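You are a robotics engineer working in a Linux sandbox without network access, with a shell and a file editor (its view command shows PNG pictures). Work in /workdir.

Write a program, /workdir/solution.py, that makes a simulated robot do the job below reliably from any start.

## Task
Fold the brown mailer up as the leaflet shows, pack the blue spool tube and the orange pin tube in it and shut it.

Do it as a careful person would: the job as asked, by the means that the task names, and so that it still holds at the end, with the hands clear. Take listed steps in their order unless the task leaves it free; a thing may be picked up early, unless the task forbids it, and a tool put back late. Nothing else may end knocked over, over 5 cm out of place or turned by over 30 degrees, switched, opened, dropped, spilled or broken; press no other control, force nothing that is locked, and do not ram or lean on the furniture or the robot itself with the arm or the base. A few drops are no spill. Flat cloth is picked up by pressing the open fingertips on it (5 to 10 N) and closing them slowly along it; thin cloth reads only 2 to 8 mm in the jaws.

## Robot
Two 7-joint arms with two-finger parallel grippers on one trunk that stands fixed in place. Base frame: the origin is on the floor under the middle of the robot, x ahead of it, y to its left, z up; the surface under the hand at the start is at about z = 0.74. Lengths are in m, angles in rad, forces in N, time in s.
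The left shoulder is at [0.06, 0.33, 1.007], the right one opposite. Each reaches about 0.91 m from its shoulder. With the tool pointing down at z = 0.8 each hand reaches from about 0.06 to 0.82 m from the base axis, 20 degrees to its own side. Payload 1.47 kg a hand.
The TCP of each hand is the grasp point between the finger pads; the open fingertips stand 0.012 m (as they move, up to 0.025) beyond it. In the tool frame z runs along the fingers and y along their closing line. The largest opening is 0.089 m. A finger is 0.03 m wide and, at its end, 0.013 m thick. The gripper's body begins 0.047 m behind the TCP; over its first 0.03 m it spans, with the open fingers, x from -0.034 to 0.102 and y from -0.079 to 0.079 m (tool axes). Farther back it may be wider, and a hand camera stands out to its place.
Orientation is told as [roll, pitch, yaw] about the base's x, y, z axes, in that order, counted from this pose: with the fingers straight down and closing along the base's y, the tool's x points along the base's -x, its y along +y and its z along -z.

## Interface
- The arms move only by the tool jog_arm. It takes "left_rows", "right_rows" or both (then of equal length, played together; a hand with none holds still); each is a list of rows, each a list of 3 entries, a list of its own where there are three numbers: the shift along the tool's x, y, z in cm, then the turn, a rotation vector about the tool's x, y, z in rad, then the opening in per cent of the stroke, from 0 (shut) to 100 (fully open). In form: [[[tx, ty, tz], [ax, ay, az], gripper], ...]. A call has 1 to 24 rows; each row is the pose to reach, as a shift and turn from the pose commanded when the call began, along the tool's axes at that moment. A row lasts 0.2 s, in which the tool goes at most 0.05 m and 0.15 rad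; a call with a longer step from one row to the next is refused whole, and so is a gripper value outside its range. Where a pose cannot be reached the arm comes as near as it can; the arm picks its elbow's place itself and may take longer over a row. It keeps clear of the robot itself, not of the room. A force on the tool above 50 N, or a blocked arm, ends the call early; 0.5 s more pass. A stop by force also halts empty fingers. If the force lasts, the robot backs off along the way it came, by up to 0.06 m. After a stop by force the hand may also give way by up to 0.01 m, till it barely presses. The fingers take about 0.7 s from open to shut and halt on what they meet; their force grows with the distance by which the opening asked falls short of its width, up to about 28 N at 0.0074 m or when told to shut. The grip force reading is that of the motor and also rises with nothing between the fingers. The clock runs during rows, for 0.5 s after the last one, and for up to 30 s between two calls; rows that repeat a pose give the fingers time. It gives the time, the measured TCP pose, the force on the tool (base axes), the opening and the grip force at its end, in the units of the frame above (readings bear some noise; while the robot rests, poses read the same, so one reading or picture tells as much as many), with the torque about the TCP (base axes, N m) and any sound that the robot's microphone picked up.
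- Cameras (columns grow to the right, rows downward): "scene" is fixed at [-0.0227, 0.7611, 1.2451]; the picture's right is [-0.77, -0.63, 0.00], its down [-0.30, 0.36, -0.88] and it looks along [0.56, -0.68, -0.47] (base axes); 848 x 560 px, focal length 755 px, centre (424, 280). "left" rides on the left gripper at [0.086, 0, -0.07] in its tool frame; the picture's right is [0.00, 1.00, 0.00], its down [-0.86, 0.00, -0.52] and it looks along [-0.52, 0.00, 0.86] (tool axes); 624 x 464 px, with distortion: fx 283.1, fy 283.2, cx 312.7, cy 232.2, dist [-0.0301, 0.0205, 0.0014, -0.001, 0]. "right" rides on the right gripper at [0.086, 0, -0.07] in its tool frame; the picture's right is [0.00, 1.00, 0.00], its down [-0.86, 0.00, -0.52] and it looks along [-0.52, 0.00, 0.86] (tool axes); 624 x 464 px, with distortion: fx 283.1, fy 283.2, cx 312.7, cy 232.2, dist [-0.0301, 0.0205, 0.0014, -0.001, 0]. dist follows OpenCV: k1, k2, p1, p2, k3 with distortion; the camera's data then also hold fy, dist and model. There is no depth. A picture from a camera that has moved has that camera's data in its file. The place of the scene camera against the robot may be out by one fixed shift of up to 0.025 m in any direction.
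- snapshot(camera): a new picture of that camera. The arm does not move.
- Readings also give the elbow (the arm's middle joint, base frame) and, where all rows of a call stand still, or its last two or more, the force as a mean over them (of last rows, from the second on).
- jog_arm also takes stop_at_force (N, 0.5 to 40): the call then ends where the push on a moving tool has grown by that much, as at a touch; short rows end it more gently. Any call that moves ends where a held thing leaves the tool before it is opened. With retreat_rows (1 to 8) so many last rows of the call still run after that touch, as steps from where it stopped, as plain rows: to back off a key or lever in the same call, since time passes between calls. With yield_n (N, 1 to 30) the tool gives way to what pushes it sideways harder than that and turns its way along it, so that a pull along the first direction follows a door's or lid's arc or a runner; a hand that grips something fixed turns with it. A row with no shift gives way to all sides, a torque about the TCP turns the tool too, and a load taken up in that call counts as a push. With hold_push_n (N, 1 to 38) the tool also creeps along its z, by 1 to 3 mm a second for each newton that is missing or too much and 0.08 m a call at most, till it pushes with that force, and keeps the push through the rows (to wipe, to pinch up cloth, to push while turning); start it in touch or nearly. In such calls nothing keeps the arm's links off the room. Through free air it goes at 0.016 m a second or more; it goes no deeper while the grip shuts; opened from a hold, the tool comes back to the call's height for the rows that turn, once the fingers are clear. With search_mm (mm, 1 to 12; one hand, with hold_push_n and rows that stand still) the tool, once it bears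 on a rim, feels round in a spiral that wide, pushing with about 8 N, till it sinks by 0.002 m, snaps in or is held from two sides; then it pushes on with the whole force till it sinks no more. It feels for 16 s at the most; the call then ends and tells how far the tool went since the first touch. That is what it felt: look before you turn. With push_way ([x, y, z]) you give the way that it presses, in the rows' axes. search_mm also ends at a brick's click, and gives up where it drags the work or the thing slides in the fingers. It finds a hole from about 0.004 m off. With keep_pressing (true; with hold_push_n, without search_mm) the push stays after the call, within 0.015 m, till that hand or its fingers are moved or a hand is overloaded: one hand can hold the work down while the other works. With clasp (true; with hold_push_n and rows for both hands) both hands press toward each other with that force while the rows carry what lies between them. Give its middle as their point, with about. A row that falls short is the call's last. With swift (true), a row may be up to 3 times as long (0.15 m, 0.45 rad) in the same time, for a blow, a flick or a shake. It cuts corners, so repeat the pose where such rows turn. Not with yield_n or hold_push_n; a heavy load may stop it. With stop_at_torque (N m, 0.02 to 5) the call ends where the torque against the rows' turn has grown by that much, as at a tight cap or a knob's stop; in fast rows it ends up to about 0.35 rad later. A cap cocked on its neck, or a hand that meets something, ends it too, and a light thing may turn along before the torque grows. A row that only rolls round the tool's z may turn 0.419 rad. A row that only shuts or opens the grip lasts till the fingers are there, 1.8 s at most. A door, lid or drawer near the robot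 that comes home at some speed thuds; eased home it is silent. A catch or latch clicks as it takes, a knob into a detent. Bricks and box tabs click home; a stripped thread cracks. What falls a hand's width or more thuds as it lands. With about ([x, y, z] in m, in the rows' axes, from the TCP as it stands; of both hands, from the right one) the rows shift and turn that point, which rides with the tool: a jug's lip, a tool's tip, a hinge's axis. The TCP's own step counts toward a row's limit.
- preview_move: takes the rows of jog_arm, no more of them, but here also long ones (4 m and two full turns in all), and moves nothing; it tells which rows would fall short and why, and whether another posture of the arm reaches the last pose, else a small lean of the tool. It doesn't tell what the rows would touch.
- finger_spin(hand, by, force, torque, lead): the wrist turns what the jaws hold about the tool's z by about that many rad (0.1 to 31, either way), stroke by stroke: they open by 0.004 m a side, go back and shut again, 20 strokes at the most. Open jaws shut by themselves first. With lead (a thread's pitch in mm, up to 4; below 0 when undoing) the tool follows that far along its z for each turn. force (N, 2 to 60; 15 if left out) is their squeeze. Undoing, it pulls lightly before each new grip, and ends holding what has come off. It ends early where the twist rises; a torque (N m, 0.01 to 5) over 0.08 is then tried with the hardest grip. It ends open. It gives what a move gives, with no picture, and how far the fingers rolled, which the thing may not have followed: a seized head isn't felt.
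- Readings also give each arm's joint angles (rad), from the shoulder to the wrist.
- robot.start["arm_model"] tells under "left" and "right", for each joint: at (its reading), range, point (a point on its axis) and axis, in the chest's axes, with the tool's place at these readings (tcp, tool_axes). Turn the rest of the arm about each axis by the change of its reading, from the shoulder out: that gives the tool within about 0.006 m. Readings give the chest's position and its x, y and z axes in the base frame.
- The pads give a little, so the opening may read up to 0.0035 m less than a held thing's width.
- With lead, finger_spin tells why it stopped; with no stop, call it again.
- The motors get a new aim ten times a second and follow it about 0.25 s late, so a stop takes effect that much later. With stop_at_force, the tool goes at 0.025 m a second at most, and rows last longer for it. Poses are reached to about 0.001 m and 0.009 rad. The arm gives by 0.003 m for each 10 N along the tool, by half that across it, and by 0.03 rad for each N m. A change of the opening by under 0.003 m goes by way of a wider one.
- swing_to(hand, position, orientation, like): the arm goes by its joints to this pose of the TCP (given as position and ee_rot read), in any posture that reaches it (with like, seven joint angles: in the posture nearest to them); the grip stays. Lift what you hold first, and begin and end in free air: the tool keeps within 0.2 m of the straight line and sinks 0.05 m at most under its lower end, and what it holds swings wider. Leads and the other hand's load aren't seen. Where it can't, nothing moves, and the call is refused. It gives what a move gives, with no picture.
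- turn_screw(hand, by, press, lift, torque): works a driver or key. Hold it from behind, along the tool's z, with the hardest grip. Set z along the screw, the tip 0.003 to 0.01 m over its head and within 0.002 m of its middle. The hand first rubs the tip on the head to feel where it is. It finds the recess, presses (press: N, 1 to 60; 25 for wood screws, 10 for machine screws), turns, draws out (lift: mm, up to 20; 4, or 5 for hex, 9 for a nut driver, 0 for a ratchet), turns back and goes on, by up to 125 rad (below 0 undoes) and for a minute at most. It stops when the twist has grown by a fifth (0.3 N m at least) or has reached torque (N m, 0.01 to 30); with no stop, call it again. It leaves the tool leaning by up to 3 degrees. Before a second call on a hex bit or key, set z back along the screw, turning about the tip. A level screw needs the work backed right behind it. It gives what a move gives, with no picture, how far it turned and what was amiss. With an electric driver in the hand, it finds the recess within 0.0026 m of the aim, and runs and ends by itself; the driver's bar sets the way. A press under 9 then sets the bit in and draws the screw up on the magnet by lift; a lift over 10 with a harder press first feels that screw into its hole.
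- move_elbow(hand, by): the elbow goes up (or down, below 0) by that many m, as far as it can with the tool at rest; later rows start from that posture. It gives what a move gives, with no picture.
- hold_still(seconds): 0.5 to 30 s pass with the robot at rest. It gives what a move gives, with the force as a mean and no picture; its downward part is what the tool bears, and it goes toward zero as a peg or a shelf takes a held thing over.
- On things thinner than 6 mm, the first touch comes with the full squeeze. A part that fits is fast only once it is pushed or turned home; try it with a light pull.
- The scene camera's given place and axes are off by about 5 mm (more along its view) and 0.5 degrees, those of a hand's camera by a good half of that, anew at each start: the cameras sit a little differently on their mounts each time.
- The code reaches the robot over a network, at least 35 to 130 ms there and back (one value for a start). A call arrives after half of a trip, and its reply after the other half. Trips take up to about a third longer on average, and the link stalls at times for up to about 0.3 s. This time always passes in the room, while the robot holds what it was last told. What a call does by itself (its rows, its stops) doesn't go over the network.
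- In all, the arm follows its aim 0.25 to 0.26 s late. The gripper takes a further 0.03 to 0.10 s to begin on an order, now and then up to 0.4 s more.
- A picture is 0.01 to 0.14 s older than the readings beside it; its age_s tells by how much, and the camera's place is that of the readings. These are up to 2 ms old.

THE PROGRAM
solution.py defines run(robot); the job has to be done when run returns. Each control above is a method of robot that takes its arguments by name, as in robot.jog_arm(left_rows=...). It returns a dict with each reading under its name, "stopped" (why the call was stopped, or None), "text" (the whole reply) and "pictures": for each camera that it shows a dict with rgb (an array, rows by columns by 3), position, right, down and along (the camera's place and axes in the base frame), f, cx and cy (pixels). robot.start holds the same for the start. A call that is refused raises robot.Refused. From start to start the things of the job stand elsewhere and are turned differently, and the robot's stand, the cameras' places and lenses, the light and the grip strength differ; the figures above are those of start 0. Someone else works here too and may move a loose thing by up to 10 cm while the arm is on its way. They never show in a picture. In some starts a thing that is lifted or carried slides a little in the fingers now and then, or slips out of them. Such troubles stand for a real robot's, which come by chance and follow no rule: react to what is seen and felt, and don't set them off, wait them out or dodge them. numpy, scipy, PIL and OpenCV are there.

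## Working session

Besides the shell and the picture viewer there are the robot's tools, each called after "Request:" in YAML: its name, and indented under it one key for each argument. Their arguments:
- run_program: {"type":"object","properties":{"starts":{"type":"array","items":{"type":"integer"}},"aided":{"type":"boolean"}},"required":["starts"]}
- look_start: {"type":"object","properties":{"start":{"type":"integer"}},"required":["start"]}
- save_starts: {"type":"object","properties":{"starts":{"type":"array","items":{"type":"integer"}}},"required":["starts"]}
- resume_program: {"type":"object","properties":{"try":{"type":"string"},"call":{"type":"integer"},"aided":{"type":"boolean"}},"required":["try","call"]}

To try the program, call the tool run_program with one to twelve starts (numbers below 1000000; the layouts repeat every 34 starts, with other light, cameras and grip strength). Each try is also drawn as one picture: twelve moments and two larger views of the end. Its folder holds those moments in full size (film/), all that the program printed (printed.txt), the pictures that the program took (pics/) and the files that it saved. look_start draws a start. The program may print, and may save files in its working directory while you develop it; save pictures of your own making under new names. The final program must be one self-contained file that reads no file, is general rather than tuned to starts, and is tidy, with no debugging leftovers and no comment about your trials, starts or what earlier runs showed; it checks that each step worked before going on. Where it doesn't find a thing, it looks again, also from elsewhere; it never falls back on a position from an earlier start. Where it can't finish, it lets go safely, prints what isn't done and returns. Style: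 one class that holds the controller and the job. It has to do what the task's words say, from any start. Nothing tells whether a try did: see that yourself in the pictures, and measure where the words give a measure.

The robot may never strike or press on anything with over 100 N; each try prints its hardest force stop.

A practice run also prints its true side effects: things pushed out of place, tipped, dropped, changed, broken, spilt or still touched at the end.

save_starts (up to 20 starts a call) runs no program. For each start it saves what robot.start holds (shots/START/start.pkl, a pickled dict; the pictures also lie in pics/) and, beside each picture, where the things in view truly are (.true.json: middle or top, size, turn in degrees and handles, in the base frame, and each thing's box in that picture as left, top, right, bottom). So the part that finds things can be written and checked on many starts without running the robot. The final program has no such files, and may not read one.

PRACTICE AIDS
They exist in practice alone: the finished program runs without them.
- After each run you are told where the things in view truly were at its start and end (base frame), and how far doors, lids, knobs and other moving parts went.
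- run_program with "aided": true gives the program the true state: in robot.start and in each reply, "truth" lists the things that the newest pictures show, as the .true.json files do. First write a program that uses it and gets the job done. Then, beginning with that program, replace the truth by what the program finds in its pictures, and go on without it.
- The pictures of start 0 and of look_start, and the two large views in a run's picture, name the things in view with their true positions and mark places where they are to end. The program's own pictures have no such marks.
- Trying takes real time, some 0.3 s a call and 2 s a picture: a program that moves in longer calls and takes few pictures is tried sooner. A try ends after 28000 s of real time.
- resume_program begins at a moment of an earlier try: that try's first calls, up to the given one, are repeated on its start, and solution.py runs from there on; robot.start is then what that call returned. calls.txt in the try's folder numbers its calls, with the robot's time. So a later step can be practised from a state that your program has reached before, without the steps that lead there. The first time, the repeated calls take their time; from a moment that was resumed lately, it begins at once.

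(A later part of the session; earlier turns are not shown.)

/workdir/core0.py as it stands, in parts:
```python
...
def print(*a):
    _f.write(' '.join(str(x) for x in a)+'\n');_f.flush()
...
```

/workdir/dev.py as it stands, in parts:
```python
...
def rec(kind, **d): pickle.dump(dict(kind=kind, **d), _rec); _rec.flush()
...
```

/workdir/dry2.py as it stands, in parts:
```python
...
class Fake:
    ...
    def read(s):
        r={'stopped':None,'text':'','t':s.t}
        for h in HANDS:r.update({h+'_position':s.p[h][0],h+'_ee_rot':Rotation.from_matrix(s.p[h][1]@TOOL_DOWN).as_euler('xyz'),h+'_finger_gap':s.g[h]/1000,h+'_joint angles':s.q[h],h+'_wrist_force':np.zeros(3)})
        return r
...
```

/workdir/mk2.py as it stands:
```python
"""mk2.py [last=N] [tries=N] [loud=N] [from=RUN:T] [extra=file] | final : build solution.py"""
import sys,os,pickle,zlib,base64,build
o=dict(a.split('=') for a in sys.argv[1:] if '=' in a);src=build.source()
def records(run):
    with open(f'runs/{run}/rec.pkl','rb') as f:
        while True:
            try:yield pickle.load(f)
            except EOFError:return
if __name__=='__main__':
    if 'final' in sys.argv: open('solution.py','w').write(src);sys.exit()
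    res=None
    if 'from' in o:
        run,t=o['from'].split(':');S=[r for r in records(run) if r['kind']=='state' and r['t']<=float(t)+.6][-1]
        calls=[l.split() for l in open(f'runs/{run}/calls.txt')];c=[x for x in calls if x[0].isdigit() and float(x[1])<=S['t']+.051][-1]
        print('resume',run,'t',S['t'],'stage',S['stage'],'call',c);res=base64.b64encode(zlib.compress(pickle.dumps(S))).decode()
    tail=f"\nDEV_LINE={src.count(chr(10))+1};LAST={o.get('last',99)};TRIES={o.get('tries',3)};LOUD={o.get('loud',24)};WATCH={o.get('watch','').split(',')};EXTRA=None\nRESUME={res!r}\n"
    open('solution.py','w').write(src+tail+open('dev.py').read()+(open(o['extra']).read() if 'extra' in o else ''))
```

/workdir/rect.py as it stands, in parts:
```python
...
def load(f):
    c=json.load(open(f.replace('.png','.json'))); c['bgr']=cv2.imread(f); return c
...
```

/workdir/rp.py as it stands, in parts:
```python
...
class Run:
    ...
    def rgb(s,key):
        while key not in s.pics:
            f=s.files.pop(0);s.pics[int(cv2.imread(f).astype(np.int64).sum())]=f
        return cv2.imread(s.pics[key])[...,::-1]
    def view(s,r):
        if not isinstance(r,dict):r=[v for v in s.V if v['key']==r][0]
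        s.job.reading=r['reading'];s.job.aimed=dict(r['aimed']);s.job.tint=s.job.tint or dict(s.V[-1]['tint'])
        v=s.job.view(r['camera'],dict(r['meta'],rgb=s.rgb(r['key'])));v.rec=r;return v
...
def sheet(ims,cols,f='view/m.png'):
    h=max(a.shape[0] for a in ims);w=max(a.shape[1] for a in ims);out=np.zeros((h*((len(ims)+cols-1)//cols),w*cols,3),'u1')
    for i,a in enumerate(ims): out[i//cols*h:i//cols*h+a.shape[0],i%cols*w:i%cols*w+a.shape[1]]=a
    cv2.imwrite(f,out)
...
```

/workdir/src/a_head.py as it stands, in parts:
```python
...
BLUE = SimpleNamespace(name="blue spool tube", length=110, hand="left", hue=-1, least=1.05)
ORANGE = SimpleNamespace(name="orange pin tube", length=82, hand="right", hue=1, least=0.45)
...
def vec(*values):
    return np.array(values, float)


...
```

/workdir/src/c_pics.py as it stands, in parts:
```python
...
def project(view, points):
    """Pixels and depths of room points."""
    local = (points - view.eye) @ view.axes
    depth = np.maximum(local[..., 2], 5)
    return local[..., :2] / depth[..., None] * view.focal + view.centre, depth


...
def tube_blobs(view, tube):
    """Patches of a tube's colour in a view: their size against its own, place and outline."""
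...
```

```bash
cd /workdir; cat src/c2_ctl.py; cat rp.py | head -80; cat dev.py | head -90
```

```text
class MailerJob:
    """The controller and the job.

    Steps are written for the mailer's left side, with the left hand working and the right hand
    helping. With side set to "right" they are mirrored and the hands change roles.
    """

    def __init__(self, robot):
        self.robot = robot
        self.reading = robot.start
        self.aimed = {}
        for hand, sign in zip(HANDS, (1, -1)):
            way = bearing(to_room(self.reading[hand + "_position"])[:2] - shoulder(hand))
            self.aimed[hand] = pose(UP, spin=way + sign * np.degrees(self.reading[hand + "_joint angles"][6]))
            self.aimed[hand] = self.measured(hand)
        self.tint = {}
        self.mounts = np.zeros(MOUNT_SLACK.shape)
        self.mounts_known = np.diag(MOUNT_SLACK.ravel() ** -2)
        self.state = np.zeros(len(MODEL.names) + 2)
        self.side = "left"
        self.holder = None
        self.outlook = pose((-165, 0, 140), (-20, 0), 0)
        self.tubes = {}
        self.edge = self.sides = self.clear = self.home = self.stand = None

    # Moving

    @property
    def worker(self):
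        return self.side

    @property
    def helper(self):
        return "right" if self.side == "left" else "left"

    def panel(self, name):
        return MODEL.names.index(name if name in MODEL.names else f"{self.side} {name}")

    def fold(self, name):
        return self.state[self.panel(name) + 2]

    def in_room(self, p):
        return carried(p if self.side == "left" else mirrored(p), self.state[:2], self.state[2])

    def in_mailer(self, p):
        p = carried(moved(p, -self.state[0], -self.state[1]), (0, 0), -self.state[2])
        return p if self.side == "left" else mirrored(p)

    def gap(self, hand):
        return min(OPEN, 1000 * self.reading[hand + "_finger_gap"])

    def force(self, hand):
        return TO_ROOM @ self.reading[hand + "_wrist_force"]

    def measured(self, hand):
        axes = TO_ROOM @ Rotation.from_euler("xyz", self.reading[hand + "_ee_rot"]).as_matrix() @ TOOL_DOWN
        tip = to_room(self.reading[hand + "_position"]) + axes[:, 2] * tip_length(self.gap(hand))
        return pose_from_axes(tip, axes, self.gap(hand), self.aimed[hand][5])

    def resume(self):
        """After a stop the hands are aimed at where they stand."""
        for hand in HANDS:
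            self.aimed[hand] = opened(self.measured(hand), self.aimed[hand][6])

    def jog(self, ways, speed=40, turn_rate=7.5, hold=0, **options):
        """Take hands together through their lists of room poses, by speed mm and turn_rate degrees a row.

        Card that slides off between open fingers stops the robot as a lost load does; then the move
        goes on. A grip that matters is checked by its width afterwards.
        """
        rows = {hand: [self.aimed[hand]] for hand in ways}
        for index in range(max(map(len, ways.values()))):
            legs = {hand: (rows[hand][-1], way[min(index, len(way) - 1)]) for hand, way in ways.items()}
            count = 1 + int(max(max(np.linalg.norm(tcp(b)[0] - tcp(a)[0]) / speed, np.linalg.norm((b - a)[:3]) / speed,
                                    np.linalg.norm((b - a)[3:6]) / turn_rate, abs(b[6] - a[6]) / 25)
                                for a, b in legs.values()))
            for hand, (a, b) in legs.items():
                rows[hand] += list(np.linspace(a, b, count + 1)[1:])
        rows = {hand: way[1:] + way[-1:] * hold for hand, way in rows.items()}
        for first in range(0, max(map(len, rows.values())), 24):
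            orders = {}
            for hand, way in rows.items():
                place, axes = tcp(self.aimed[hand])
                orders[hand + "_rows"] = [[(axes.T @ (tcp(p)[0] - place) / 10).tolist(),
                                           Rotation.from_matrix(axes.T @ tcp(p)[1]).as_rotvec().tolist(),
                                           float(np.clip(100 * p[6] / OPEN, 0, 100))] for p in way[first:first + 24]]
            self.reading = self.robot.jog_arm(**orders, **options)
            self.aimed.update({hand: way[first:first + 24][-1] for hand, way in rows.items()})
            slip = re.search(r"row (\d+).*left the tool", self.reading["stopped"] or "")
            if slip:
                rest = {hand: rows.get(hand, [])[first + int(slip[1]):] or [self.aimed[hand]] for hand in HANDS}
                self.resume()
                return self.jog(rest, speed, turn_rate, **options)
            if self.reading["stopped"] or "out of reach" in self.reading["text"]:
                self.resume()
                raise Setback(self.reading["stopped"] or "out of reach")

    def swing(self, hand, p):
        """Take a hand through free air to a room pose, with its elbow upright."""
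        p = opened(p, self.aimed[hand][6])
        if abs(p - self.aimed[hand]).max() < 1.5:
            return
        place, axes = tcp(p)
        try:
            self.reading = self.robot.swing_to(
                hand=hand, position=(TO_ROOM.T @ place / 1000 + TABLE).tolist(), like=posture(hand, p)[0].tolist(),
                orientation=Rotation.from_matrix(TO_ROOM.T @ axes @ TOOL_DOWN).as_euler("xyz").tolist())
        except self.robot.Refused:
            self.jog({hand: [p]})
            return
        self.aimed[hand] = p
        if self.reading["stopped"]:
            self.resume()
            raise Setback(self.reading["stopped"])

    def move(self, work=None, assist=None, **options):
        """Jog the working and the helping hand through a pose, or a list of poses, in the mailer's frame."""
        self.jog({hand: [self.in_room(p) for p in np.atleast_2d(way)]
                  for hand, way in ((self.worker, work), (self.helper, assist)) if way is not None}, **options)

    def reach(self, work=None, assist=None):
        """Swing the hands to poses in the mailer's frame."""
        for hand, p in ((self.worker, work), (self.helper, assist)):
            if p is not None:
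                self.swing(hand, self.in_room(p))

    def pose_of(self, hand):
        return self.in_mailer(self.aimed[hand])

    def wait(self, seconds):
        self.reading = self.robot.hold_still(seconds=seconds)

    def bear_down(self, hand, push):
        """Press down with a hand that is about in touch, and ease off what it pushes sideways."""
        for _ in range(4):
            excess = self.force(hand) - push * UP
            if np.linalg.norm(excess) < 2.5:
                return
            self.jog({hand: [moved(self.aimed[hand], *0.55 * excess)]}, speed=6, hold=3)
        if self.force(hand)[2] < 0.6 * push:
            raise Setback("the hand does not bear on the card")

    def touch(self, hand, p, force):
        """Lower a hand toward a room pose until it meets something. Gives how far it stays above the pose."""
        try:
            self.jog({hand: [p]}, stop_at_force=force)
        except Setback:
            return self.aimed[hand][2] - p[2]
        return 0

    def back_off(self, *hands):
        """Draw hands back along their fingers and then up, clear of everything."""
        for hand in hands:
            for _ in range(3):
                p = self.aimed[hand]
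                loose = opened(p, min(OPEN, self.gap(hand) + 10)) if self.gap(hand) > 2 else p
                back = moved(loose, *(-np.clip(130 - p[2], 30, 70) * tcp(p)[1][:, 2]))
                try:
                    self.jog({hand: [loose, loose, back]}, speed=12)
                    self.jog({hand: [raised(back, max(0, 150 - back[2]))]})
                    break
                except Setback:
                    continue

    def achieve(self, what, done, step, check, tries=3):
        """Do a step and check on it until it is done. What says why the job ends without it, if it does."""
        for _ in range(tries):
            if done():
                return
            try:
                if self.holder == self.helper and not self.pinching():
                    self.release_front()
                    self.hold_front()
                step()
            except Setback:
                self.back_off(*(hand for hand in HANDS if hand != self.holder))
            check()
        if what and not done():
            raise Unfinished(what)

    def crease(self, name, step, rest, enough, *hands):
        """Do a step until a panel, which it should leave at rest degrees, stays at enough or more."""
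        guesses = [{name: angle} for angle in (rest, *range(0, 125, 20))]
        self.achieve(f"the {name} panel does not stay folded", lambda: self.fold(name) >= enough, step,
                     lambda: self.look(*(hands or (self.worker,)), guesses=guesses))
"""offline replay of recorded views with the current source"""
import sys,glob,build,pickle,time
exec(build.source())
from mk2 import records
np.set_printoptions(precision=1,suppress=True,linewidth=200)
SHORT=dict(zip(MODEL.names[1:],"fw bw lid tuck lfe lbe lw lo lt li rfe rbe rw ro rt ri".split()))
f1=lambda v:'('+' '.join(f'{x:.1f}' for x in v)+')'
class Run:
    def __init__(s,run):
        s.run=run;s.R=list(records(run));s.V=[r for r in s.R if r['kind']=='view'];s.T=[r for r in s.R if r['kind']=='track'];s.S=[r for r in s.R if r['kind']=='state'];s.pics={}
        s.files=sorted(glob.glob(f'runs/{run}/pics/*.png'),key=lambda f:int(f.split('/')[-1].split('_')[0]))
        s.job=MailerJob(SimpleNamespace(start=s.V[0]['reading']))
    def rgb(s,key):
        while key not in s.pics:
            f=s.files.pop(0);s.pics[int(cv2.imread(f).astype(np.int64).sum())]=f
        return cv2.imread(s.pics[key])[...,::-1]
    def view(s,r):
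        if not isinstance(r,dict):r=[v for v in s.V if v['key']==r][0]
        s.job.reading=r['reading'];s.job.aimed=dict(r['aimed']);s.job.tint=s.job.tint or dict(s.V[-1]['tint'])
        v=s.job.view(r['camera'],dict(r['meta'],rgb=s.rgb(r['key'])));v.rec=r;return v
    def at(s,t):
        s.job.__dict__.update([r for r in s.S if r['t']<=t][-1]['d']);return s.job
def overlay(v,state,sc=1,reach=3):
    im=np.exp(v.light)[...,None]*np.exp(np.stack([-(v.yellow+.3),0*v.red,v.red+.17],-1))
    im=(255*np.clip(im/190,0,1)**.8*(.6+.4*v.free[...,None])).astype('u1');im=cv2.resize(im,None,fx=sc,fy=sc,interpolation=cv2.INTER_CUBIC)
    m=match_edges(v,panel_frames(state),reach)
    for p,n,o,q,ol,g in zip(m.pixels,m.normal,m.offset,m.quality,m.outline,m.grain):
        good=q>.25 and abs(o)<1.2+1.2/g
        cv2.circle(im,tuple(((p+.5)*sc*16-8).astype(int).tolist()),20,((0,255,0) if ol else (255,255,0)) if good else ((0,0,255) if ol else (255,0,255)),-1,cv2.LINE_AA,4)
    return im
def sheet(ims,cols,f='view/m.png'):
    h=max(a.shape[0] for a in ims);w=max(a.shape[1] for a in ims);out=np.zeros((h*((len(ims)+cols-1)//cols),w*cols,3),'u1')
    for i,a in enumerate(ims): out[i//cols*h:i//cols*h+a.shape[0],i%cols*w:i%cols*w+a.shape[1]]=a
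    cv2.imwrite(f,out)
def folds(est,true): return ' '.join(f"{SHORT[n]}={a:.0f}"+(f"/{b:.0f}" if abs(a-b)>2.5 else '?' if np.isnan(b) else '') for n,a,b in zip(MODEL.names[1:],est[3:],true[3:]) if abs(a-b)>2.5 or not(abs(a)<2.5 or abs(a-90)<2.5))


# ---------------------------------------------------------------- development wrapper
import pickle, time, traceback, sys, copy, builtins
np.set_printoptions(precision=1, suppress=True, linewidth=220)
_log = open("log.txt", "w"); _rec = open("rec.pkl", "wb")
def log(*a): _log.write(" ".join(str(x) for x in a) + "\n"); _log.flush()
def rec(kind, **d): pickle.dump(dict(kind=kind, **d), _rec); _rec.flush()
def print(*a): log("PRINT", *a); builtins.print(*a)
LONG = {"front": "front wall", "back": "back wall", "lid": "lid", "flap": "tuck flap"}
for _s in HANDS:
    LONG.update({f"{_s} {a}": f"{_s} {b}" for a, b in (("front ear", "front ear"), ("back ear", "back ear"), ("wing", "lid wing"), ("outer", "outer wall"), ("top", "wall top"), ("inner", "inner wall"))})
SHORT = dict(zip(MODEL.names[1:], "fw bw lid tuck lfe lbe lw lo lt li rfe rbe rw ro rt ri".split()))
def f1(v): return "(" + " ".join(f"{x:.1f}" for x in v) + ")"
def f0(v): return "(" + " ".join(f"{x:.0f}" for x in v) + ")"
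def where():
    f = sys._getframe(); n = []
    while f:
        if f.f_lineno < DEV_LINE and "solution" in f.f_code.co_filename + "solution" and f.f_globals.get("DEV_LINE") and f.f_code.co_name not in ("jog", "move", "swing", "reach", "<lambda>", "<listcomp>", "wait", "bring", "bear_down"):
            n.append(f"{f.f_code.co_name}:{f.f_lineno}")
        f = f.f_back
    return (n + ["?"])[0]
class Spy:
    def __init__(s, robot): s.r = robot; s.start = robot.start; s.Refused = robot.Refused; s.t = robot.start["t"]; s.T = {}; s.seen = {}; s.truth(robot.start)
    def truth(s, r):
        t = r.get("truth") or []
        if isinstance(t, dict): t = t.get("things", [])
        for x in t: s.T[x["name"]] = x; s.seen[x["name"]] = s.t
    def __getattr__(s, name):
        def call(**kw):
            try: r = getattr(s.r, name)(**kw)
            except s.Refused as e: log("  REFUSED", name, where(), str(e)[:200]); raise
            s.t = r.get("t", s.t)
            if name == "snapshot": s.truth(r); return r
            if name == "preview_move": return r
            F = {h: TO_ROOM @ r[h + "_wrist_force"] for h in HANDS}
            extra = [l[:150] for l in r["text"].split("\n") if l and not l.startswith(("t:", "left_", "right_", "chest", "left joints", "right joints", "hardest", "stops so"))]
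            rec("call", name=name, at=where(), kw=kw, r={k: v for k, v in r.items() if k not in ("pictures", "truth", "arm_model")}, side=s.job.side, state=s.job.state.copy())
            if extra or r["stopped"] or max(np.linalg.norm(f) for f in F.values()) > LOUD:
                log(f"   {s.t:.0f} {where()}", *(f"{h[0]}F{f0(F[h])} g{1000*r[h+'_finger_gap']:.1f}" for h in HANDS), r["stopped"] or "", *extra)
            return r
        return call
KEEP = "state".split()
class Dev(MailerJob):
    stage = 0; last = None
    def dump(s): rec("state", t=s.robot.t, stage=s.stage, d={k: copy.deepcopy(v) for k, v in s.__dict__.items() if k not in ("robot", "reading", "last", "stage")})
    def true_state(s):
        T = s.robot.T; out = np.full(len(s.state), np.nan); new = lambda n: n in T and s.robot.t - s.robot.seen[n] < 1.5
        if new("brown mailer"): m = T["brown mailer"]; out[:3] = *to_room(m["centre"])[:2], (m["yaw"] + 270) % 360 - 180
        for i, n in enumerate(MODEL.names[1:]):
            if new("brown mailer " + LONG[n]): out[3 + i] = T["brown mailer " + LONG[n]]["now"]
        return out
    def report(s, tag):
        t = s.true_state(); d = s.state - t; d[2] = wrap(d[2]); tilt = s.robot.T.get("brown mailer", {}).get("tilt")
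        log(f"  {tag} {s.robot.t:.0f} {f1(s.state[:3])} err{f1(d[:3])}" + (f" tilt{tilt}" if tilt else ""), f"sh{s.last.share:.2f}" if s.last else "",
            *(f"{SHORT[n]}={a:.0f}" + (f"/{b:.0f}" if abs(a - b) > 2.5 else "?" if np.isnan(b) and s.robot.T else "") for n, a, b in zip(MODEL.names[1:], s.state[3:], t[3:])
              if abs(a - b) > 2.5 or not (abs(a) < 2.5 or abs(a - 90) < 2.5)))
        rec("truth", t=s.robot.t, est=s.state.copy(), true=t)
    def fit(s, *a, **k): s.last = MailerJob.fit(s, *a, **k); return s.last
    def view(s, camera, picture=None):
        picture = picture or s.robot.snapshot(camera=camera)["pictures"][camera]
        rec("view", t=s.robot.t, camera=camera, at=where(), meta={k: v for k, v in picture.items() if k != "rgb"}, key=int(picture["rgb"].astype(np.int64).sum()),
            reading={k: v for k, v in s.reading.items() if k not in ("pictures", "truth", "arm_model", "text")}, aimed=dict(s.aimed), mounts=s.mounts.copy(), tint=dict(s.tint),
            true=s.true_state(), things={k: v for k, v in s.robot.T.items() if "tube" in k})
        v = MailerJob.view(s, camera, picture); v.key = int(picture["rgb"].astype(np.int64).sum()); return v
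    def track(s, views, guesses=({},), calibrate=False, **k):
        rec("track", t=s.robot.t, keys=[v.key for v in views], guesses=guesses, state=s.state.copy(), side=s.side, mounts=s.mounts.copy(), true=s.true_state(), calibrate=calibrate)
        try: return MailerJob.track(s, views, guesses, calibrate, **k)
        except Setback: log("  TRACK FAILED"); raise
        finally: s.report("track")
    def tube_in(s, views, tube, perched=False):
        rec("tube", t=s.robot.t, keys=[v.key for v in views], name=tube.name, perched=perched, state=s.state.copy(), mounts=s.mounts.copy(), true=s.robot.T.get(tube.name))
        p = MailerJob.tube_in(s, views, tube, perched); t = s.robot.T.get(tube.name)
        true = np.r_[to_room(t["centre"])[:2], t["yaw"] + 90, to_room(t["centre"])[2] - 13, 0] if t else np.full(5, np.nan)
        d = None if p is None else p - true
        if d is not None: d[2] = wrap(d[2], 180)
        log(f"  tube {tube.name[:4]} {s.robot.t:.0f}", "".join(v.camera[0] for v in views), f0(true) if p is None else f0(p), "NONE" if p is None else "err" + f1(d), f"tilt{t['tilt']}" if t and t.get("tilt") else "")
        return p
    def achieve(s, what, done, step, check, tries=3):
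        def step2():
            s.dump(); log(f"> {getattr(step, '__qualname__', '').replace('MailerJob.', '').replace('.<locals>.step', '')} {s.side[0]} {s.robot.t:.0f}")
            try: step()
            except Setback as e: log("  SETBACK", str(e)[:150]); raise
        def check2(): check(); s.dump()
        return MailerJob.achieve(s, what, done, step2, check2, min(tries, TRIES) if tries <= 3 else tries)
    def move(s, *a, **k):
        MailerJob.move(s, *a, **k); w = where()
        if w.split(":")[0] in WATCH and s.robot.T:
            for c in ("scene", s.helper): s.robot.snapshot(camera=c)
            t = s.true_state(); d = t[:3] - s.state[:3]; g = lambda n: t[s.panel(n) + 2]
```

```bash
cd /workdir; sed -n '90,$p' dev.py; cat calls.py; python3 calls.py 051_start30 536 566 | cut -c1-200; sed -n '/^def tube_points/,/^def tube_blobs/p' src/c_pics.py; grep -n "TUBE_WIDTH =" src/*.py
```

```text
            t = s.true_state(); d = t[:3] - s.state[:3]; g = lambda n: t[s.panel(n) + 2]
            names = ("lid", "flap", "left wing", "right wing") if s.stage > 6 else ("outer", "top", "inner", "back", "front")
            log(f"  watch {s.robot.t:.0f} {w} d{f0(d)}", f0([g(n) for n in names]), *(f"F{f0(turn_z(-s.state[2]) @ s.force(h))}" for h in (s.worker, s.helper)), f"g{s.gap(s.worker):.1f}")
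    def map_table(s, *a):
        s.report("survey"); MailerJob.map_table(s, *a); log("  edge", s.edge, "sides", s.sides, "home", s.home, "mounts", *map(f1, s.mounts))
    def stages(s):
        def wrapped(i, name, stage):
            def go():
                s.stage = i; s.dump(); log(f"== {i} {name} t={s.robot.t:.0f} real={time.time() - T0:.0f}"); stage()
            return name, go
        return [wrapped(i, *x) for i, x in enumerate(MailerJob.stages(s))][s.stage:LAST + 1]
T0 = time.time()
def run(robot):
    spy = Spy(robot); job = spy.job = Dev(spy)
    if RESUME:
        import zlib, base64
        d = pickle.loads(zlib.decompress(base64.b64decode(RESUME))); job.__dict__.update(d["d"]); job.stage = d["stage"]
    try:
        EXTRA(job) if EXTRA else job.run()
    except Exception:
        log(traceback.format_exc()); builtins.print("CRASH", traceback.format_exc()[-300:])
    job.dump(); log(f"== end t={spy.t:.0f} real={time.time() - T0:.0f}")
"""calls.py run t0 t1 : calls with tip (mailer frame, canonical side), force, gap"""
import sys,build,numpy as np
exec(build.source())
from mk2 import records
run=sys.argv[1];t0,t1=map(float,sys.argv[2:4])
f1=lambda v:'('+' '.join(f'{x:.1f}' for x in v)+')'
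f0=lambda v:'('+' '.join(f'{x:.0f}' for x in v)+')'
for r in records(run):
    if r['kind']=='call' and t0<=r['r']['t']<=t1:
        R=r['r'];st=r['state'];M=turn_z(-st[2]);k=vec(1 if r['side']=='left' else -1,1,1);out=[]
        for h in (HANDS if r['side']=='left' else HANDS[::-1]):
            ax=TO_ROOM@Rotation.from_euler('xyz',R[h+'_ee_rot']).as_matrix()@TOOL_DOWN;g=min(OPEN,1000*R[h+'_finger_gap'])
            tip=M@(to_room(R[h+'_position'])+ax[:,2]*tip_length(g)-np.r_[st[:2],0])*k;F=M@TO_ROOM@R[h+'_wrist_force']*k
            mv=h+'_rows' in r['kw'] or r['kw'].get('hand')==h
            if mv or np.linalg.norm(F)>2.5:out.append(f"{h[0].upper() if mv else h[0]}{f1(tip)} F{f0(F)}"+(f" g{g:.1f}" if g>.8 else ''))
        print(f"{R['t']:.1f} {r['at']}",*out,(R['stopped'] or '')[:60],'CLICK' if 'click' in R['text'] else '')
536.0 check:1209 L(-166.1 -0.1 141.3) F(-0 0 -1)  
541.2 steady_box:1556 L(172.1 -35.7 132.9) F(-0 -0 0)  
542.8 steady_box:1557 L(92.4 -36.2 68.3) F(0 -1 -0)  
544.5 steady_box:1558 L(91.7 -36.0 60.0) F(2 -3 6)  
546.1 steady_box:1559 L(91.6 -35.4 59.1) F(1 -3 16)  
547.5 steady_box:1559 L(92.0 -35.4 59.1) F(1 -2 16)  
548.9 steady_box:1559 L(92.5 -35.2 59.4) F(0 -1 16)  
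550.9 settle:1165 R(-189.8 -30.7 150.1) F(0 0 0) l(92.8 -35.3 59.3) F(1 0 17)  
552.5 settle:1169 R(-124.8 -11.0 68.9) F(-1 0 -0) l(93.1 -35.5 58.9) F(2 -1 16)  
555.2 settle:1170 R(-52.3 -11.5 68.5) F(-1 1 0) l(93.3 -35.5 58.9) F(1 1 16)  
556.8 settle:1179 R(-51.9 -11.3 148.5) F(-0 1 -0) l(93.3 -35.5 58.9) F(1 1 15)  
559.0 settle:1180 R(-189.5 -29.8 149.6) F(0 0 0) L(200.7 -38.7 150.1) F(-0 1 -0)  
563.7 look:833 L(-165.3 -0.1 140.1) F(0 -0 0)  
565.7 look:833 R(164.6 0.1 139.8) F(-0 0 0)  
def tube_points(tube, place):
    """Five cross sections of a tube. Its place is X, Y, bearing, height of its lowest point and slope."""
    side = vec(-0.5, 0.5) * TUBE_WIDTH
    box = corners(np.linspace(-0.5, 0.5, 5) * tube.length, side, side) @ (turn_z(place[2]) @ turn_y(place[4])).T
    return box + (place[0], place[1], place[3] - box[:, 2].min())


def tube_blobs(view, tube):
src/a_head.py:33:TUBE_WIDTH = 26
```

```bash
cd /workdir; cat > t21.py <<'EOF'
"""tube views: t21.py run t [run t ...] -> crops with the true tube drawn"""
exec(open('rp.py').read())
ims=[];a=sys.argv[1:]
for run,t in zip(a[::2],a[1::2]):
    R=Run(run);r=min([r for r in R.R if r['kind']=='tube'],key=lambda r:abs(r['t']-float(t)))
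    R.job.mounts=r['mounts'];print(r['name'],r['true'])
    for k in r['keys']:
        v=R.view(k);im=R.rgb(k)[...,::-1].copy();m=v.rec['meta']
        im=cv2.undistort(im,np.array([[v.focal[0],0,v.centre[0]],[0,v.focal[1],v.centre[1]],[0,0,1]]),vec(*m.get('dist',[0]*5)))
        c=project(v,np.r_[r['state'][:2],30][None])[0][0];d=project(v,np.r_[r['state'][:2],30][None])[1][0];h=int(120*v.focal[0]/d)
        for tube in (BLUE,ORANGE):
            for b in tube_blobs(v,tube): cv2.polylines(im,[b.hull.astype(np.int32)],True,(0,255,0),1)
        M=np.array([[200/h,0,200-c[0]*200/h],[0,200/h,150-c[1]*200/h]]);ims.append(cv2.warpAffine(im,M,(400,300),flags=cv2.INTER_CUBIC))
sheet(ims,4)
EOF
python3 t21.py 051_start28 556 051_start30 536 051_start31 570 051_start41 607
```

```text
blue spool tube {'name': 'blue spool tube', 'centre': [0.49, 0.041, 0.756], 'size': [0.11, 0.026, 0.026], 'yaw': 91.0, 'tilt': 0, 'foot_top_z': [0.743, 0.769]}
blue spool tube {'name': 'blue spool tube', 'centre': [0.49, 0.027, 0.756], 'size': [0.11, 0.026, 0.026], 'yaw': 87.0, 'tilt': 0, 'foot_top_z': [0.743, 0.769]}
blue spool tube {'name': 'blue spool tube', 'centre': [0.569, 0.01, 0.756], 'size': [0.11, 0.026, 0.026], 'yaw': -73.0, 'tilt': 0, 'foot_top_z': [0.743, 0.769]}
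blue spool tube {'name': 'blue spool tube', 'centre': [0.508, 0.033, 0.756], 'size': [0.11, 0.026, 0.026], 'yaw': -82.0, 'tilt': 0, 'foot_top_z': [0.743, 0.769]}
```

View /workdir/view/m.png

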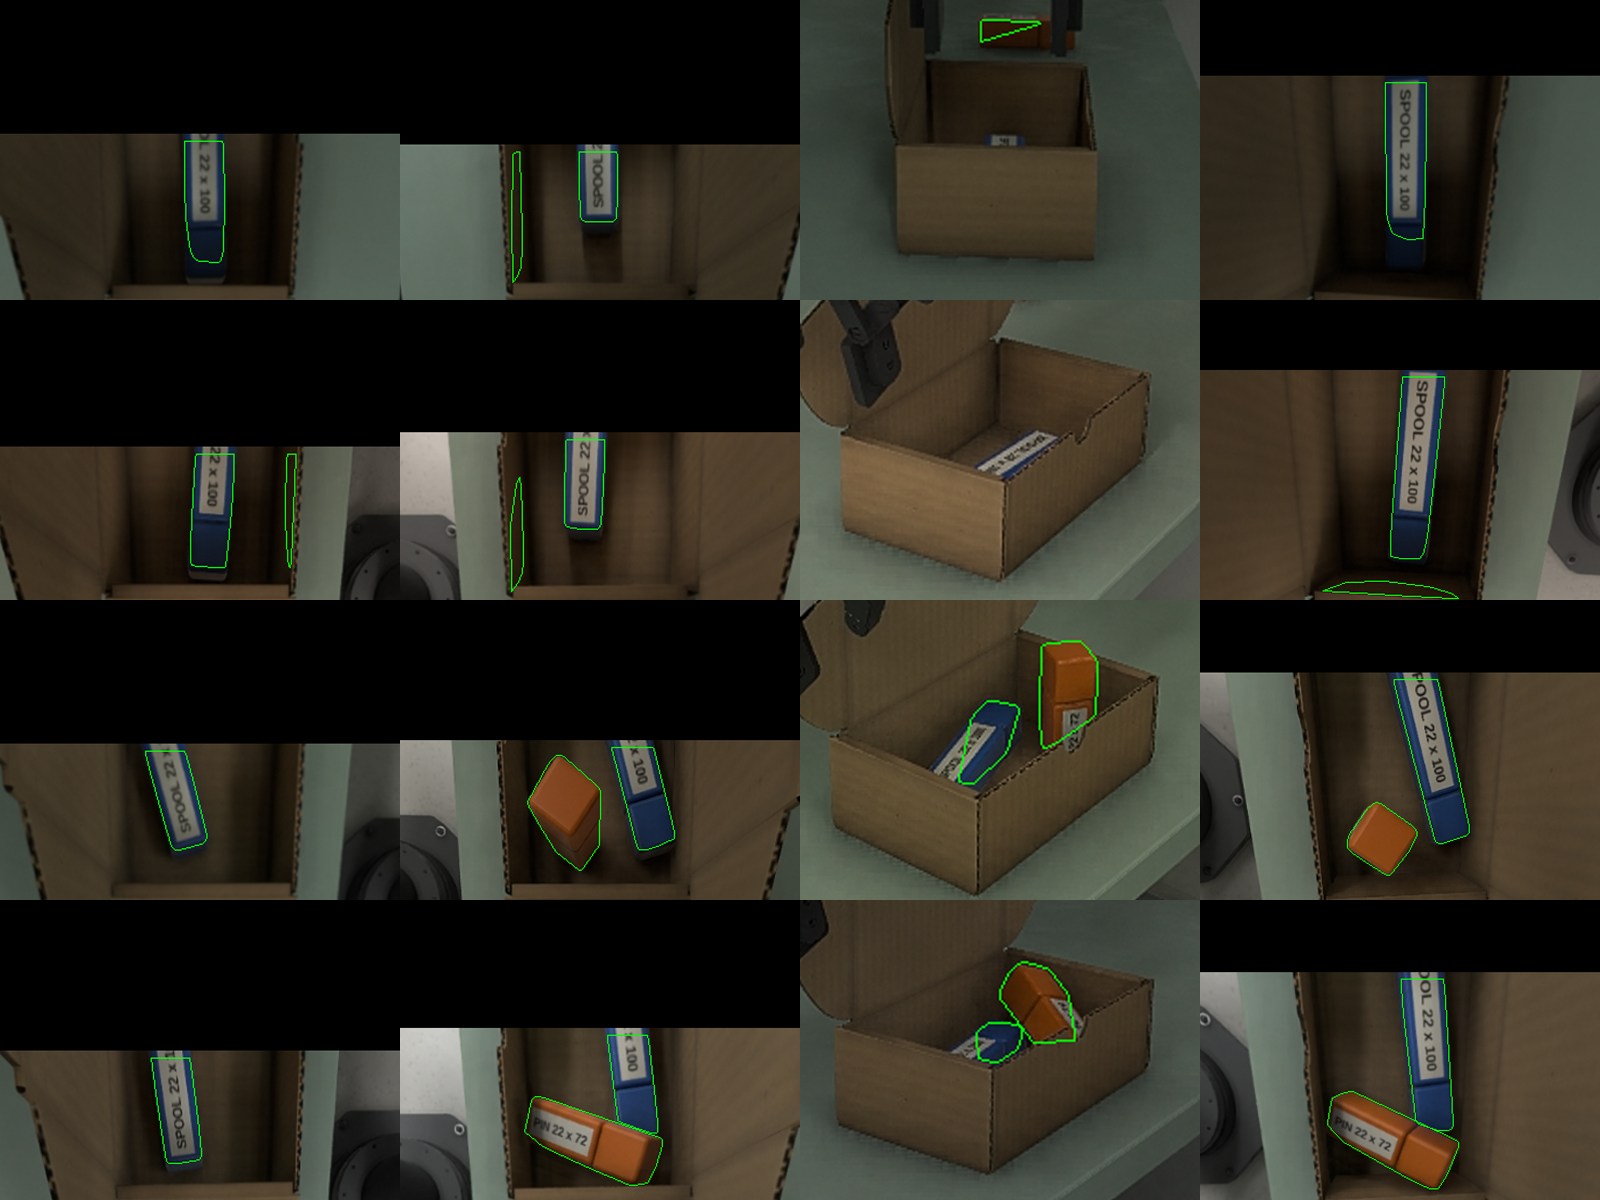

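```bash
cd /workdir; for s in 25 27 33 47 52 57 35; do echo "=== $s"; sed -f f.sed runs/051_start$s/log.txt | awk '/== 5/{f=1} /== 7/{f=0} f' | grep "tube\|INJ\|SETB\|> " | grep -v "^==" | grep -v " [lr] (" | cut -c1-100 | awk '{printf "%s |", $0} END {print ""}' | sed 's/  */ /g; s/tube //g; s/lrs[lr] //g; s/> pack [lr]/>/g'; done | cut -c1-1300
```

```text
=== 25
> 488 | INJECT blue x=-88 | SETBACK injected | blue 518 (-146 498 4 0 0) err(-2.0 0.8 0.1 -0.0 0.0) tilt90 | blue 518 (-146 498 4 -3 2) err(-1.6 1.1 0.3 -3.3 1.9) tilt90 |> 518 |> hold_front l 518 | blue 549 (-146 498 185 0 0) err(-2.4 0.9 0.7 -0.0 0.0) tilt90 |> 549 | SETBACK stopped (left hand): LEFT | blue 574 (-146 495 5 0 0) err(-2.8 -0.1 0.5 -0.0 0.0) tilt90 |> 574 | blue 606 (109 510 0 0 0) err(0.3 0.8 0.1 -3.0 0.0) tilt90 |> 606 | INJECT oran x=-96 | SETBACK injected | blue 637 (107 510 180 0 0) err(-1.9 0.9 0.3 -3.0 0.0) tilt90 | oran 637 (72 458 -15 0 0) err(-223.4 -1.8 3.0 -0.0 0.0) tilt180 | oran 637 (92 452 -6 -46 0) err(-203.2 -7.6 12.3 -45.8 0.0) tilt180 |> 637 | SETBACK the hand does not bear on the card | blue 678 (107 510 0 0 0) err(-2.0 1.0 0.2 -3.0 0.0) tilt90 | oran 678 (75 452 179 0 0) err(-219.6 -8.2 16.9 -0.0 0.0) tilt180 | oran 678 (74 450 179 -17 5) err(-221.0 -9.6 17.1 -16.5 5.5) tilt180 |> 678 | blue 720 (108 509 -1 0 0) err(-1.5 0.5 0.3 -3.0 0.0) tilt90 | oran 720 (73 452 177 0 0) err(-222.3 -7.7 15.0 -0.0 0.0) tilt180 | oran 720 (72 451 177 3 -0) err(-222.8 -9.0 15.2 2.8 -0.3) tilt180 |> 720 | blue 761 (108 507 178 0 0) err(-2.0 0.9 0.2 -3.0 0.0) tilt90 | oran 761 (298 461 164 0 0) err(2.9 1.4 2.3 -0.0 0.0) tilt180 | oran 761 (298 461 165 -2 -1) err(
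=== 27
> 504 | INJECT blue x=-93 | SETBACK injected | blue 539 (-100 453 10 0 0) err(-4.2 -2.7 1.5 -0.0 0.0) tilt90 | blue 539 (-102 452 12 3 2) err(-6.4 -4.3 2.7 2.6 2.2) tilt90 |> 539 | blue 574 (78 525 9 0 0) err(0.5 0.1 0.7 -3.0 0.0) tilt90 |> 574 | INJECT oran x=-48 | SETBACK injected | blue 607 (76 536 205 0 0) err(-1.2 0.5 3.4 -3.0 0.0) tilt90 | oran 607 (86 478 13 0 0) err(-19.8 -4.1 1.1 -3.0 0.0) | oran 607 (100 480 9 37 -5) err(-6.4 -2.4 -2.7 33.8 -4.7) |> 607 | blue 642 (76 536 25 0 0) err(-1.4 0.8 3.3 -3.0 0.0) tilt90 | oran 642 (86 478 13 0 0) err(-20.2 -4.2 1.2 -3.0 0.0) | oran 642 (98 480 10 35 -1) err(-8.0 -2.4 -1.5 31.8 -1.3) |> 642 | blue 689 (76 536 205 0 0) err(-0.9 1.4 2.7 -3.0 0.0) tilt90 | oran 689 (84 485 191 0 0) err(-0.2 -0.5 -0.6 -3.0 0.0) |
=== 33
> 483 | INJECT blue x=-39 | SETBACK injected | blue 516 (-48 534 7 0 0) err(-2.5 0.5 -1.2 -3.0 0.0) | blue 516 (-48 532 7 12 -6) err(-2.8 -0.6 -0.7 8.7 -5.6) |> 516 | blue 558 (-21 558 184 0 0) err(0.5 0.1 0.1 -3.0 0.0) |> 558 | INJECT oran x=-57 | SETBACK injected | blue 588 (-26 569 15 0 0) err(-1.9 -0.2 0.4 -3.0 0.0) | oran 588 (12 531 27 0 0) err(-0.3 -0.7 -0.3 -3.0 0.0) tilt90 | oran 588 (12 531 27 1 -2) err(-0.2 -0.5 -0.4 -1.8 -1.9) tilt90 |> 588 | blue 634 (-20 574 19 0 0) err(3.7 5.3 4.2 -3.0 0.0) | oran 634 (-16 521 23 0 0) err(-0.2 -0.3 0.0 -3.0 0.0) tilt90 | oran 634 (-16 521 22 7 -8) err(-0.2 -0.2 -1.1 3.6 -7.8) tilt90 |> 634 | blue 678 (-18 575 19 0 0) err(6.5 6.2 3.9 -3.0 0.0) | oran 678 (-16 518 26 0 0) err(-0.3 -3.0 3.3 -3.0 0.0) tilt90 | oran 678 (-15 521 20 14 3) err(0.9 -0.2 -3.3 10.7 2.9) tilt90 |> 678 | blue 724 (-26 570 15 0 0) err(-1.7 0.5 0.0 -3.0 0.0) | oran 724 (-20 530 20 0 0) err(-0.0 -1.1 -0.1 -3.0 0.0) tilt90 |
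=== 47
> 509 | INJECT blue x=-102 | SETBACK injected | blue 540 (-149 481 184 0 0) err(-0.6 -0.6 0.0 -0.0 0.0) | blue 540 (-148 481 184 -2 -1) err(-0.3 -0.6 -0.0 -2.0 -0.6) |> 540 |> hold_front l 540 | blue 570 (-150 481 5 0 0) err(-1.6 -0.9 1.2 -0.0 0.0) |> 570 | blue 600 (109 511 -1 0 0) err(1.6 -1.4 -0.2 -3.0 0.0) |> 600 | INJECT oran x=-48 | SETBACK injected | blue 631 (105 515 183 0 0) err(-1.5 0.1 -0.0 -3.0 0.0) | oran 631 (130 470 188 0 0) err(-4.8 0.0 -3.6 -3.0 0.0) | oran 631 (123 466 189 -33 3) err(-11.7 -3.6 -3.4 -36.3 3.4) |> 631 | blue 672 (105 515 183 0 0) err(-1.0 -1.0 -0.1 -3.0 0.0) | oran 672 (111 482 10 0 0) err(-1.2 -2.6 0.2 -3.0 0.0) |
=== 52
> 528 | INJECT blue x=-96 | SETBACK injected | blue 560 (-124 477 -20 0 0) err(-1.9 -1.2 0.6 -0.0 0.0) | blue 560 (-124 477 -20 -2 1) err(-1.6 -1.2 0.6 -1.8 1.1) |> 560 |> hold_front l 560 | blue 591 (-124 477 160 0 0) err(-1.8 -1.4 1.5 -0.0 0.0) |> 591 | blue 623 (132 506 180 0 0) err(0.7 -1.1 -0.7 -3.0 0.0) |> 623 | INJECT oran x=-97 | SETBACK injected | blue 653 (128 507 181 0 0) err(-2.7 0.1 0.1 -3.0 0.0) | oran 653 (297 417 100 0 0) err(0.0 1.4 -0.7 -0.0 0.0) tilt90 | oran 653 (297 417 102 -3 -5) err(-0.2 1.0 1.0 -2.8 -5.2) tilt90 |> 653 | blue 686 (127 507 1 0 0) err(-3.6 -0.0 0.4 -3.0 0.0) | oran 686 (126 472 180 0 0) err(-1.5 -0.2 -0.3 -3.0 0.0) tilt90 |
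=== 57
> 509 | INJECT blue x=-58 | SETBACK injected | blue 542 (-32 566 129 0 0) err(-0.8 0.9 -4.1 -3.0 0.0) | blue 542 (-30 564 132 -7 19) err(0.5 -0.9 -1.2 -9.8 19.3) |> 542 | blue 587 (-16 576 -31 0 0) err(-0.7 1.8 -3.6 -3.0 0.0) |> 587 | INJECT oran x=-83 | SETBACK injected | blue 616 (-16 577 -29 0 0) err(-1.4 2.5 -1.9 -3.0 0.0) | oran 616 (62 525 175 62 0) NONE tilt3 | oran 616 (49 521 179 53 12) err(-13.4 -4.3 3.9 -8.8 12.3) tilt3 |> 616 | blue 649 (-16 576 150 0 0) err(-0.6 1.7 -3.3 -3.0 0.0) | oran 649 (10 521 171 3 0) NONE | oran 649 (-1 516 -1 23 -3) err(-10.8 -4.7 8.5 20.3 -2.6) |> 649 | blue 698 (-16 575 151 0 0) err(-0.7 2.0 -2.8 -3.0 0.0) | oran 698 (-16 530 173 0 0) err(0.2 -1.1 0.7 -3.0 0.0) |
=== 35
> 491 | INJECT blue x=-92 | SETBACK injected | blue 523 (-154 526 12 0 0) err(-1.0 0.9 -0.3 -0.0 0.0) tilt90 | blue 523 (-154 526 12 -3 2) err(-0.9 1.1 0.3 -2.8 2.4) tilt90 |> 523 |> hold_front l 523 | blue 553 (-153 528 193 0 0) err(-0.3 2.5 0.9 -0.0 0.0) tilt90 |> 553 | blue 584 (100 504 181 0 0) err(1.3 1.5 0.7 -3.0 0.0) tilt90 |> 584 | INJECT oran x=-46 | SETBACK injected | blue 614 (99 503 181 0 0) err(-0.3 1.2 0.5 -3.0 0.0) tilt90 | oran 614 (127 466 200 0 0) err(-2.2 1.0 -1.0 -3.0 0.0) | oran 614 (130 467 19 -7 29) err(1.4 2.5 -1.5 -9.8 28.8) |> 614 | blue 656 (99 502 -0 0 0) err(-1.2 2.2 1.0 -3.0 0.0) tilt90 | oran 656 (90 467 191 0 0) err(1.1 0.7 -0.8 -3.0 0.0) |
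```

```bash
cd /workdir; ls shots/14 shots/14/pics; python3 - <<'EOF'
import json,glob,cv2,numpy as np
for s in (0,14,22,29):
    for f in glob.glob(f'shots/{s}/**/*scene*.true.json',recursive=True):
        d=json.load(open(f)); d=d if isinstance(d,list) else d.get('things',d)
        print(s,[ (x['name'],x.get('centre'),x.get('yaw'),x.get('size'),x.get('box')) for x in d if x['name'] in('brown mailer','brown mailer tuck flap') or 'mailer' not in x['name'] and 'tube' not in x['name']])
ims=[cv2.imread(glob.glob(f'shots/{s}/pics/*scene.png')[0])[60:460,0:800] for s in (0,14,22,29)]
cv2.imwrite('view/m.png',np.vstack([np.hstack(ims[:2]),np.hstack(ims[2:])]))
EOF
```

```text
shots/14:
pics
start.pkl

shots/14/pics:
000_left.json
000_left.png
000_left.true.json
000_right.json
000_right.png
000_right.true.json
000_scene.json
000_scene.png
000_scene.true.json
0 [('brown mailer', [0.44, 0.126, 0.742], -102.0, [0.176, 0.103, 0.003], [391, 304, 556, 391])]
14 [('brown mailer', [0.492, -0.027, 0.742], -88.0, [0.176, 0.103, 0.003], [343, 285, 461, 364])]
22 [('brown mailer', [0.474, 0.183, 0.742], -119.0, [0.176, 0.103, 0.003], [283, 312, 436, 409]), ('brown mailer tuck flap', [0.68, 0.069, 0.744], None, None, [201, 275, 286, 327]), ('leaflet', [0.782, 0.045, 0.873], -101.0, [0.42, 0.193, 0.265], [0, 72, 299, 386])]
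29 [('brown mailer', [0.626, 0.236, 0.742], -102.0, [0.176, 0.103, 0.003], [303, 340, 453, 443])]
```

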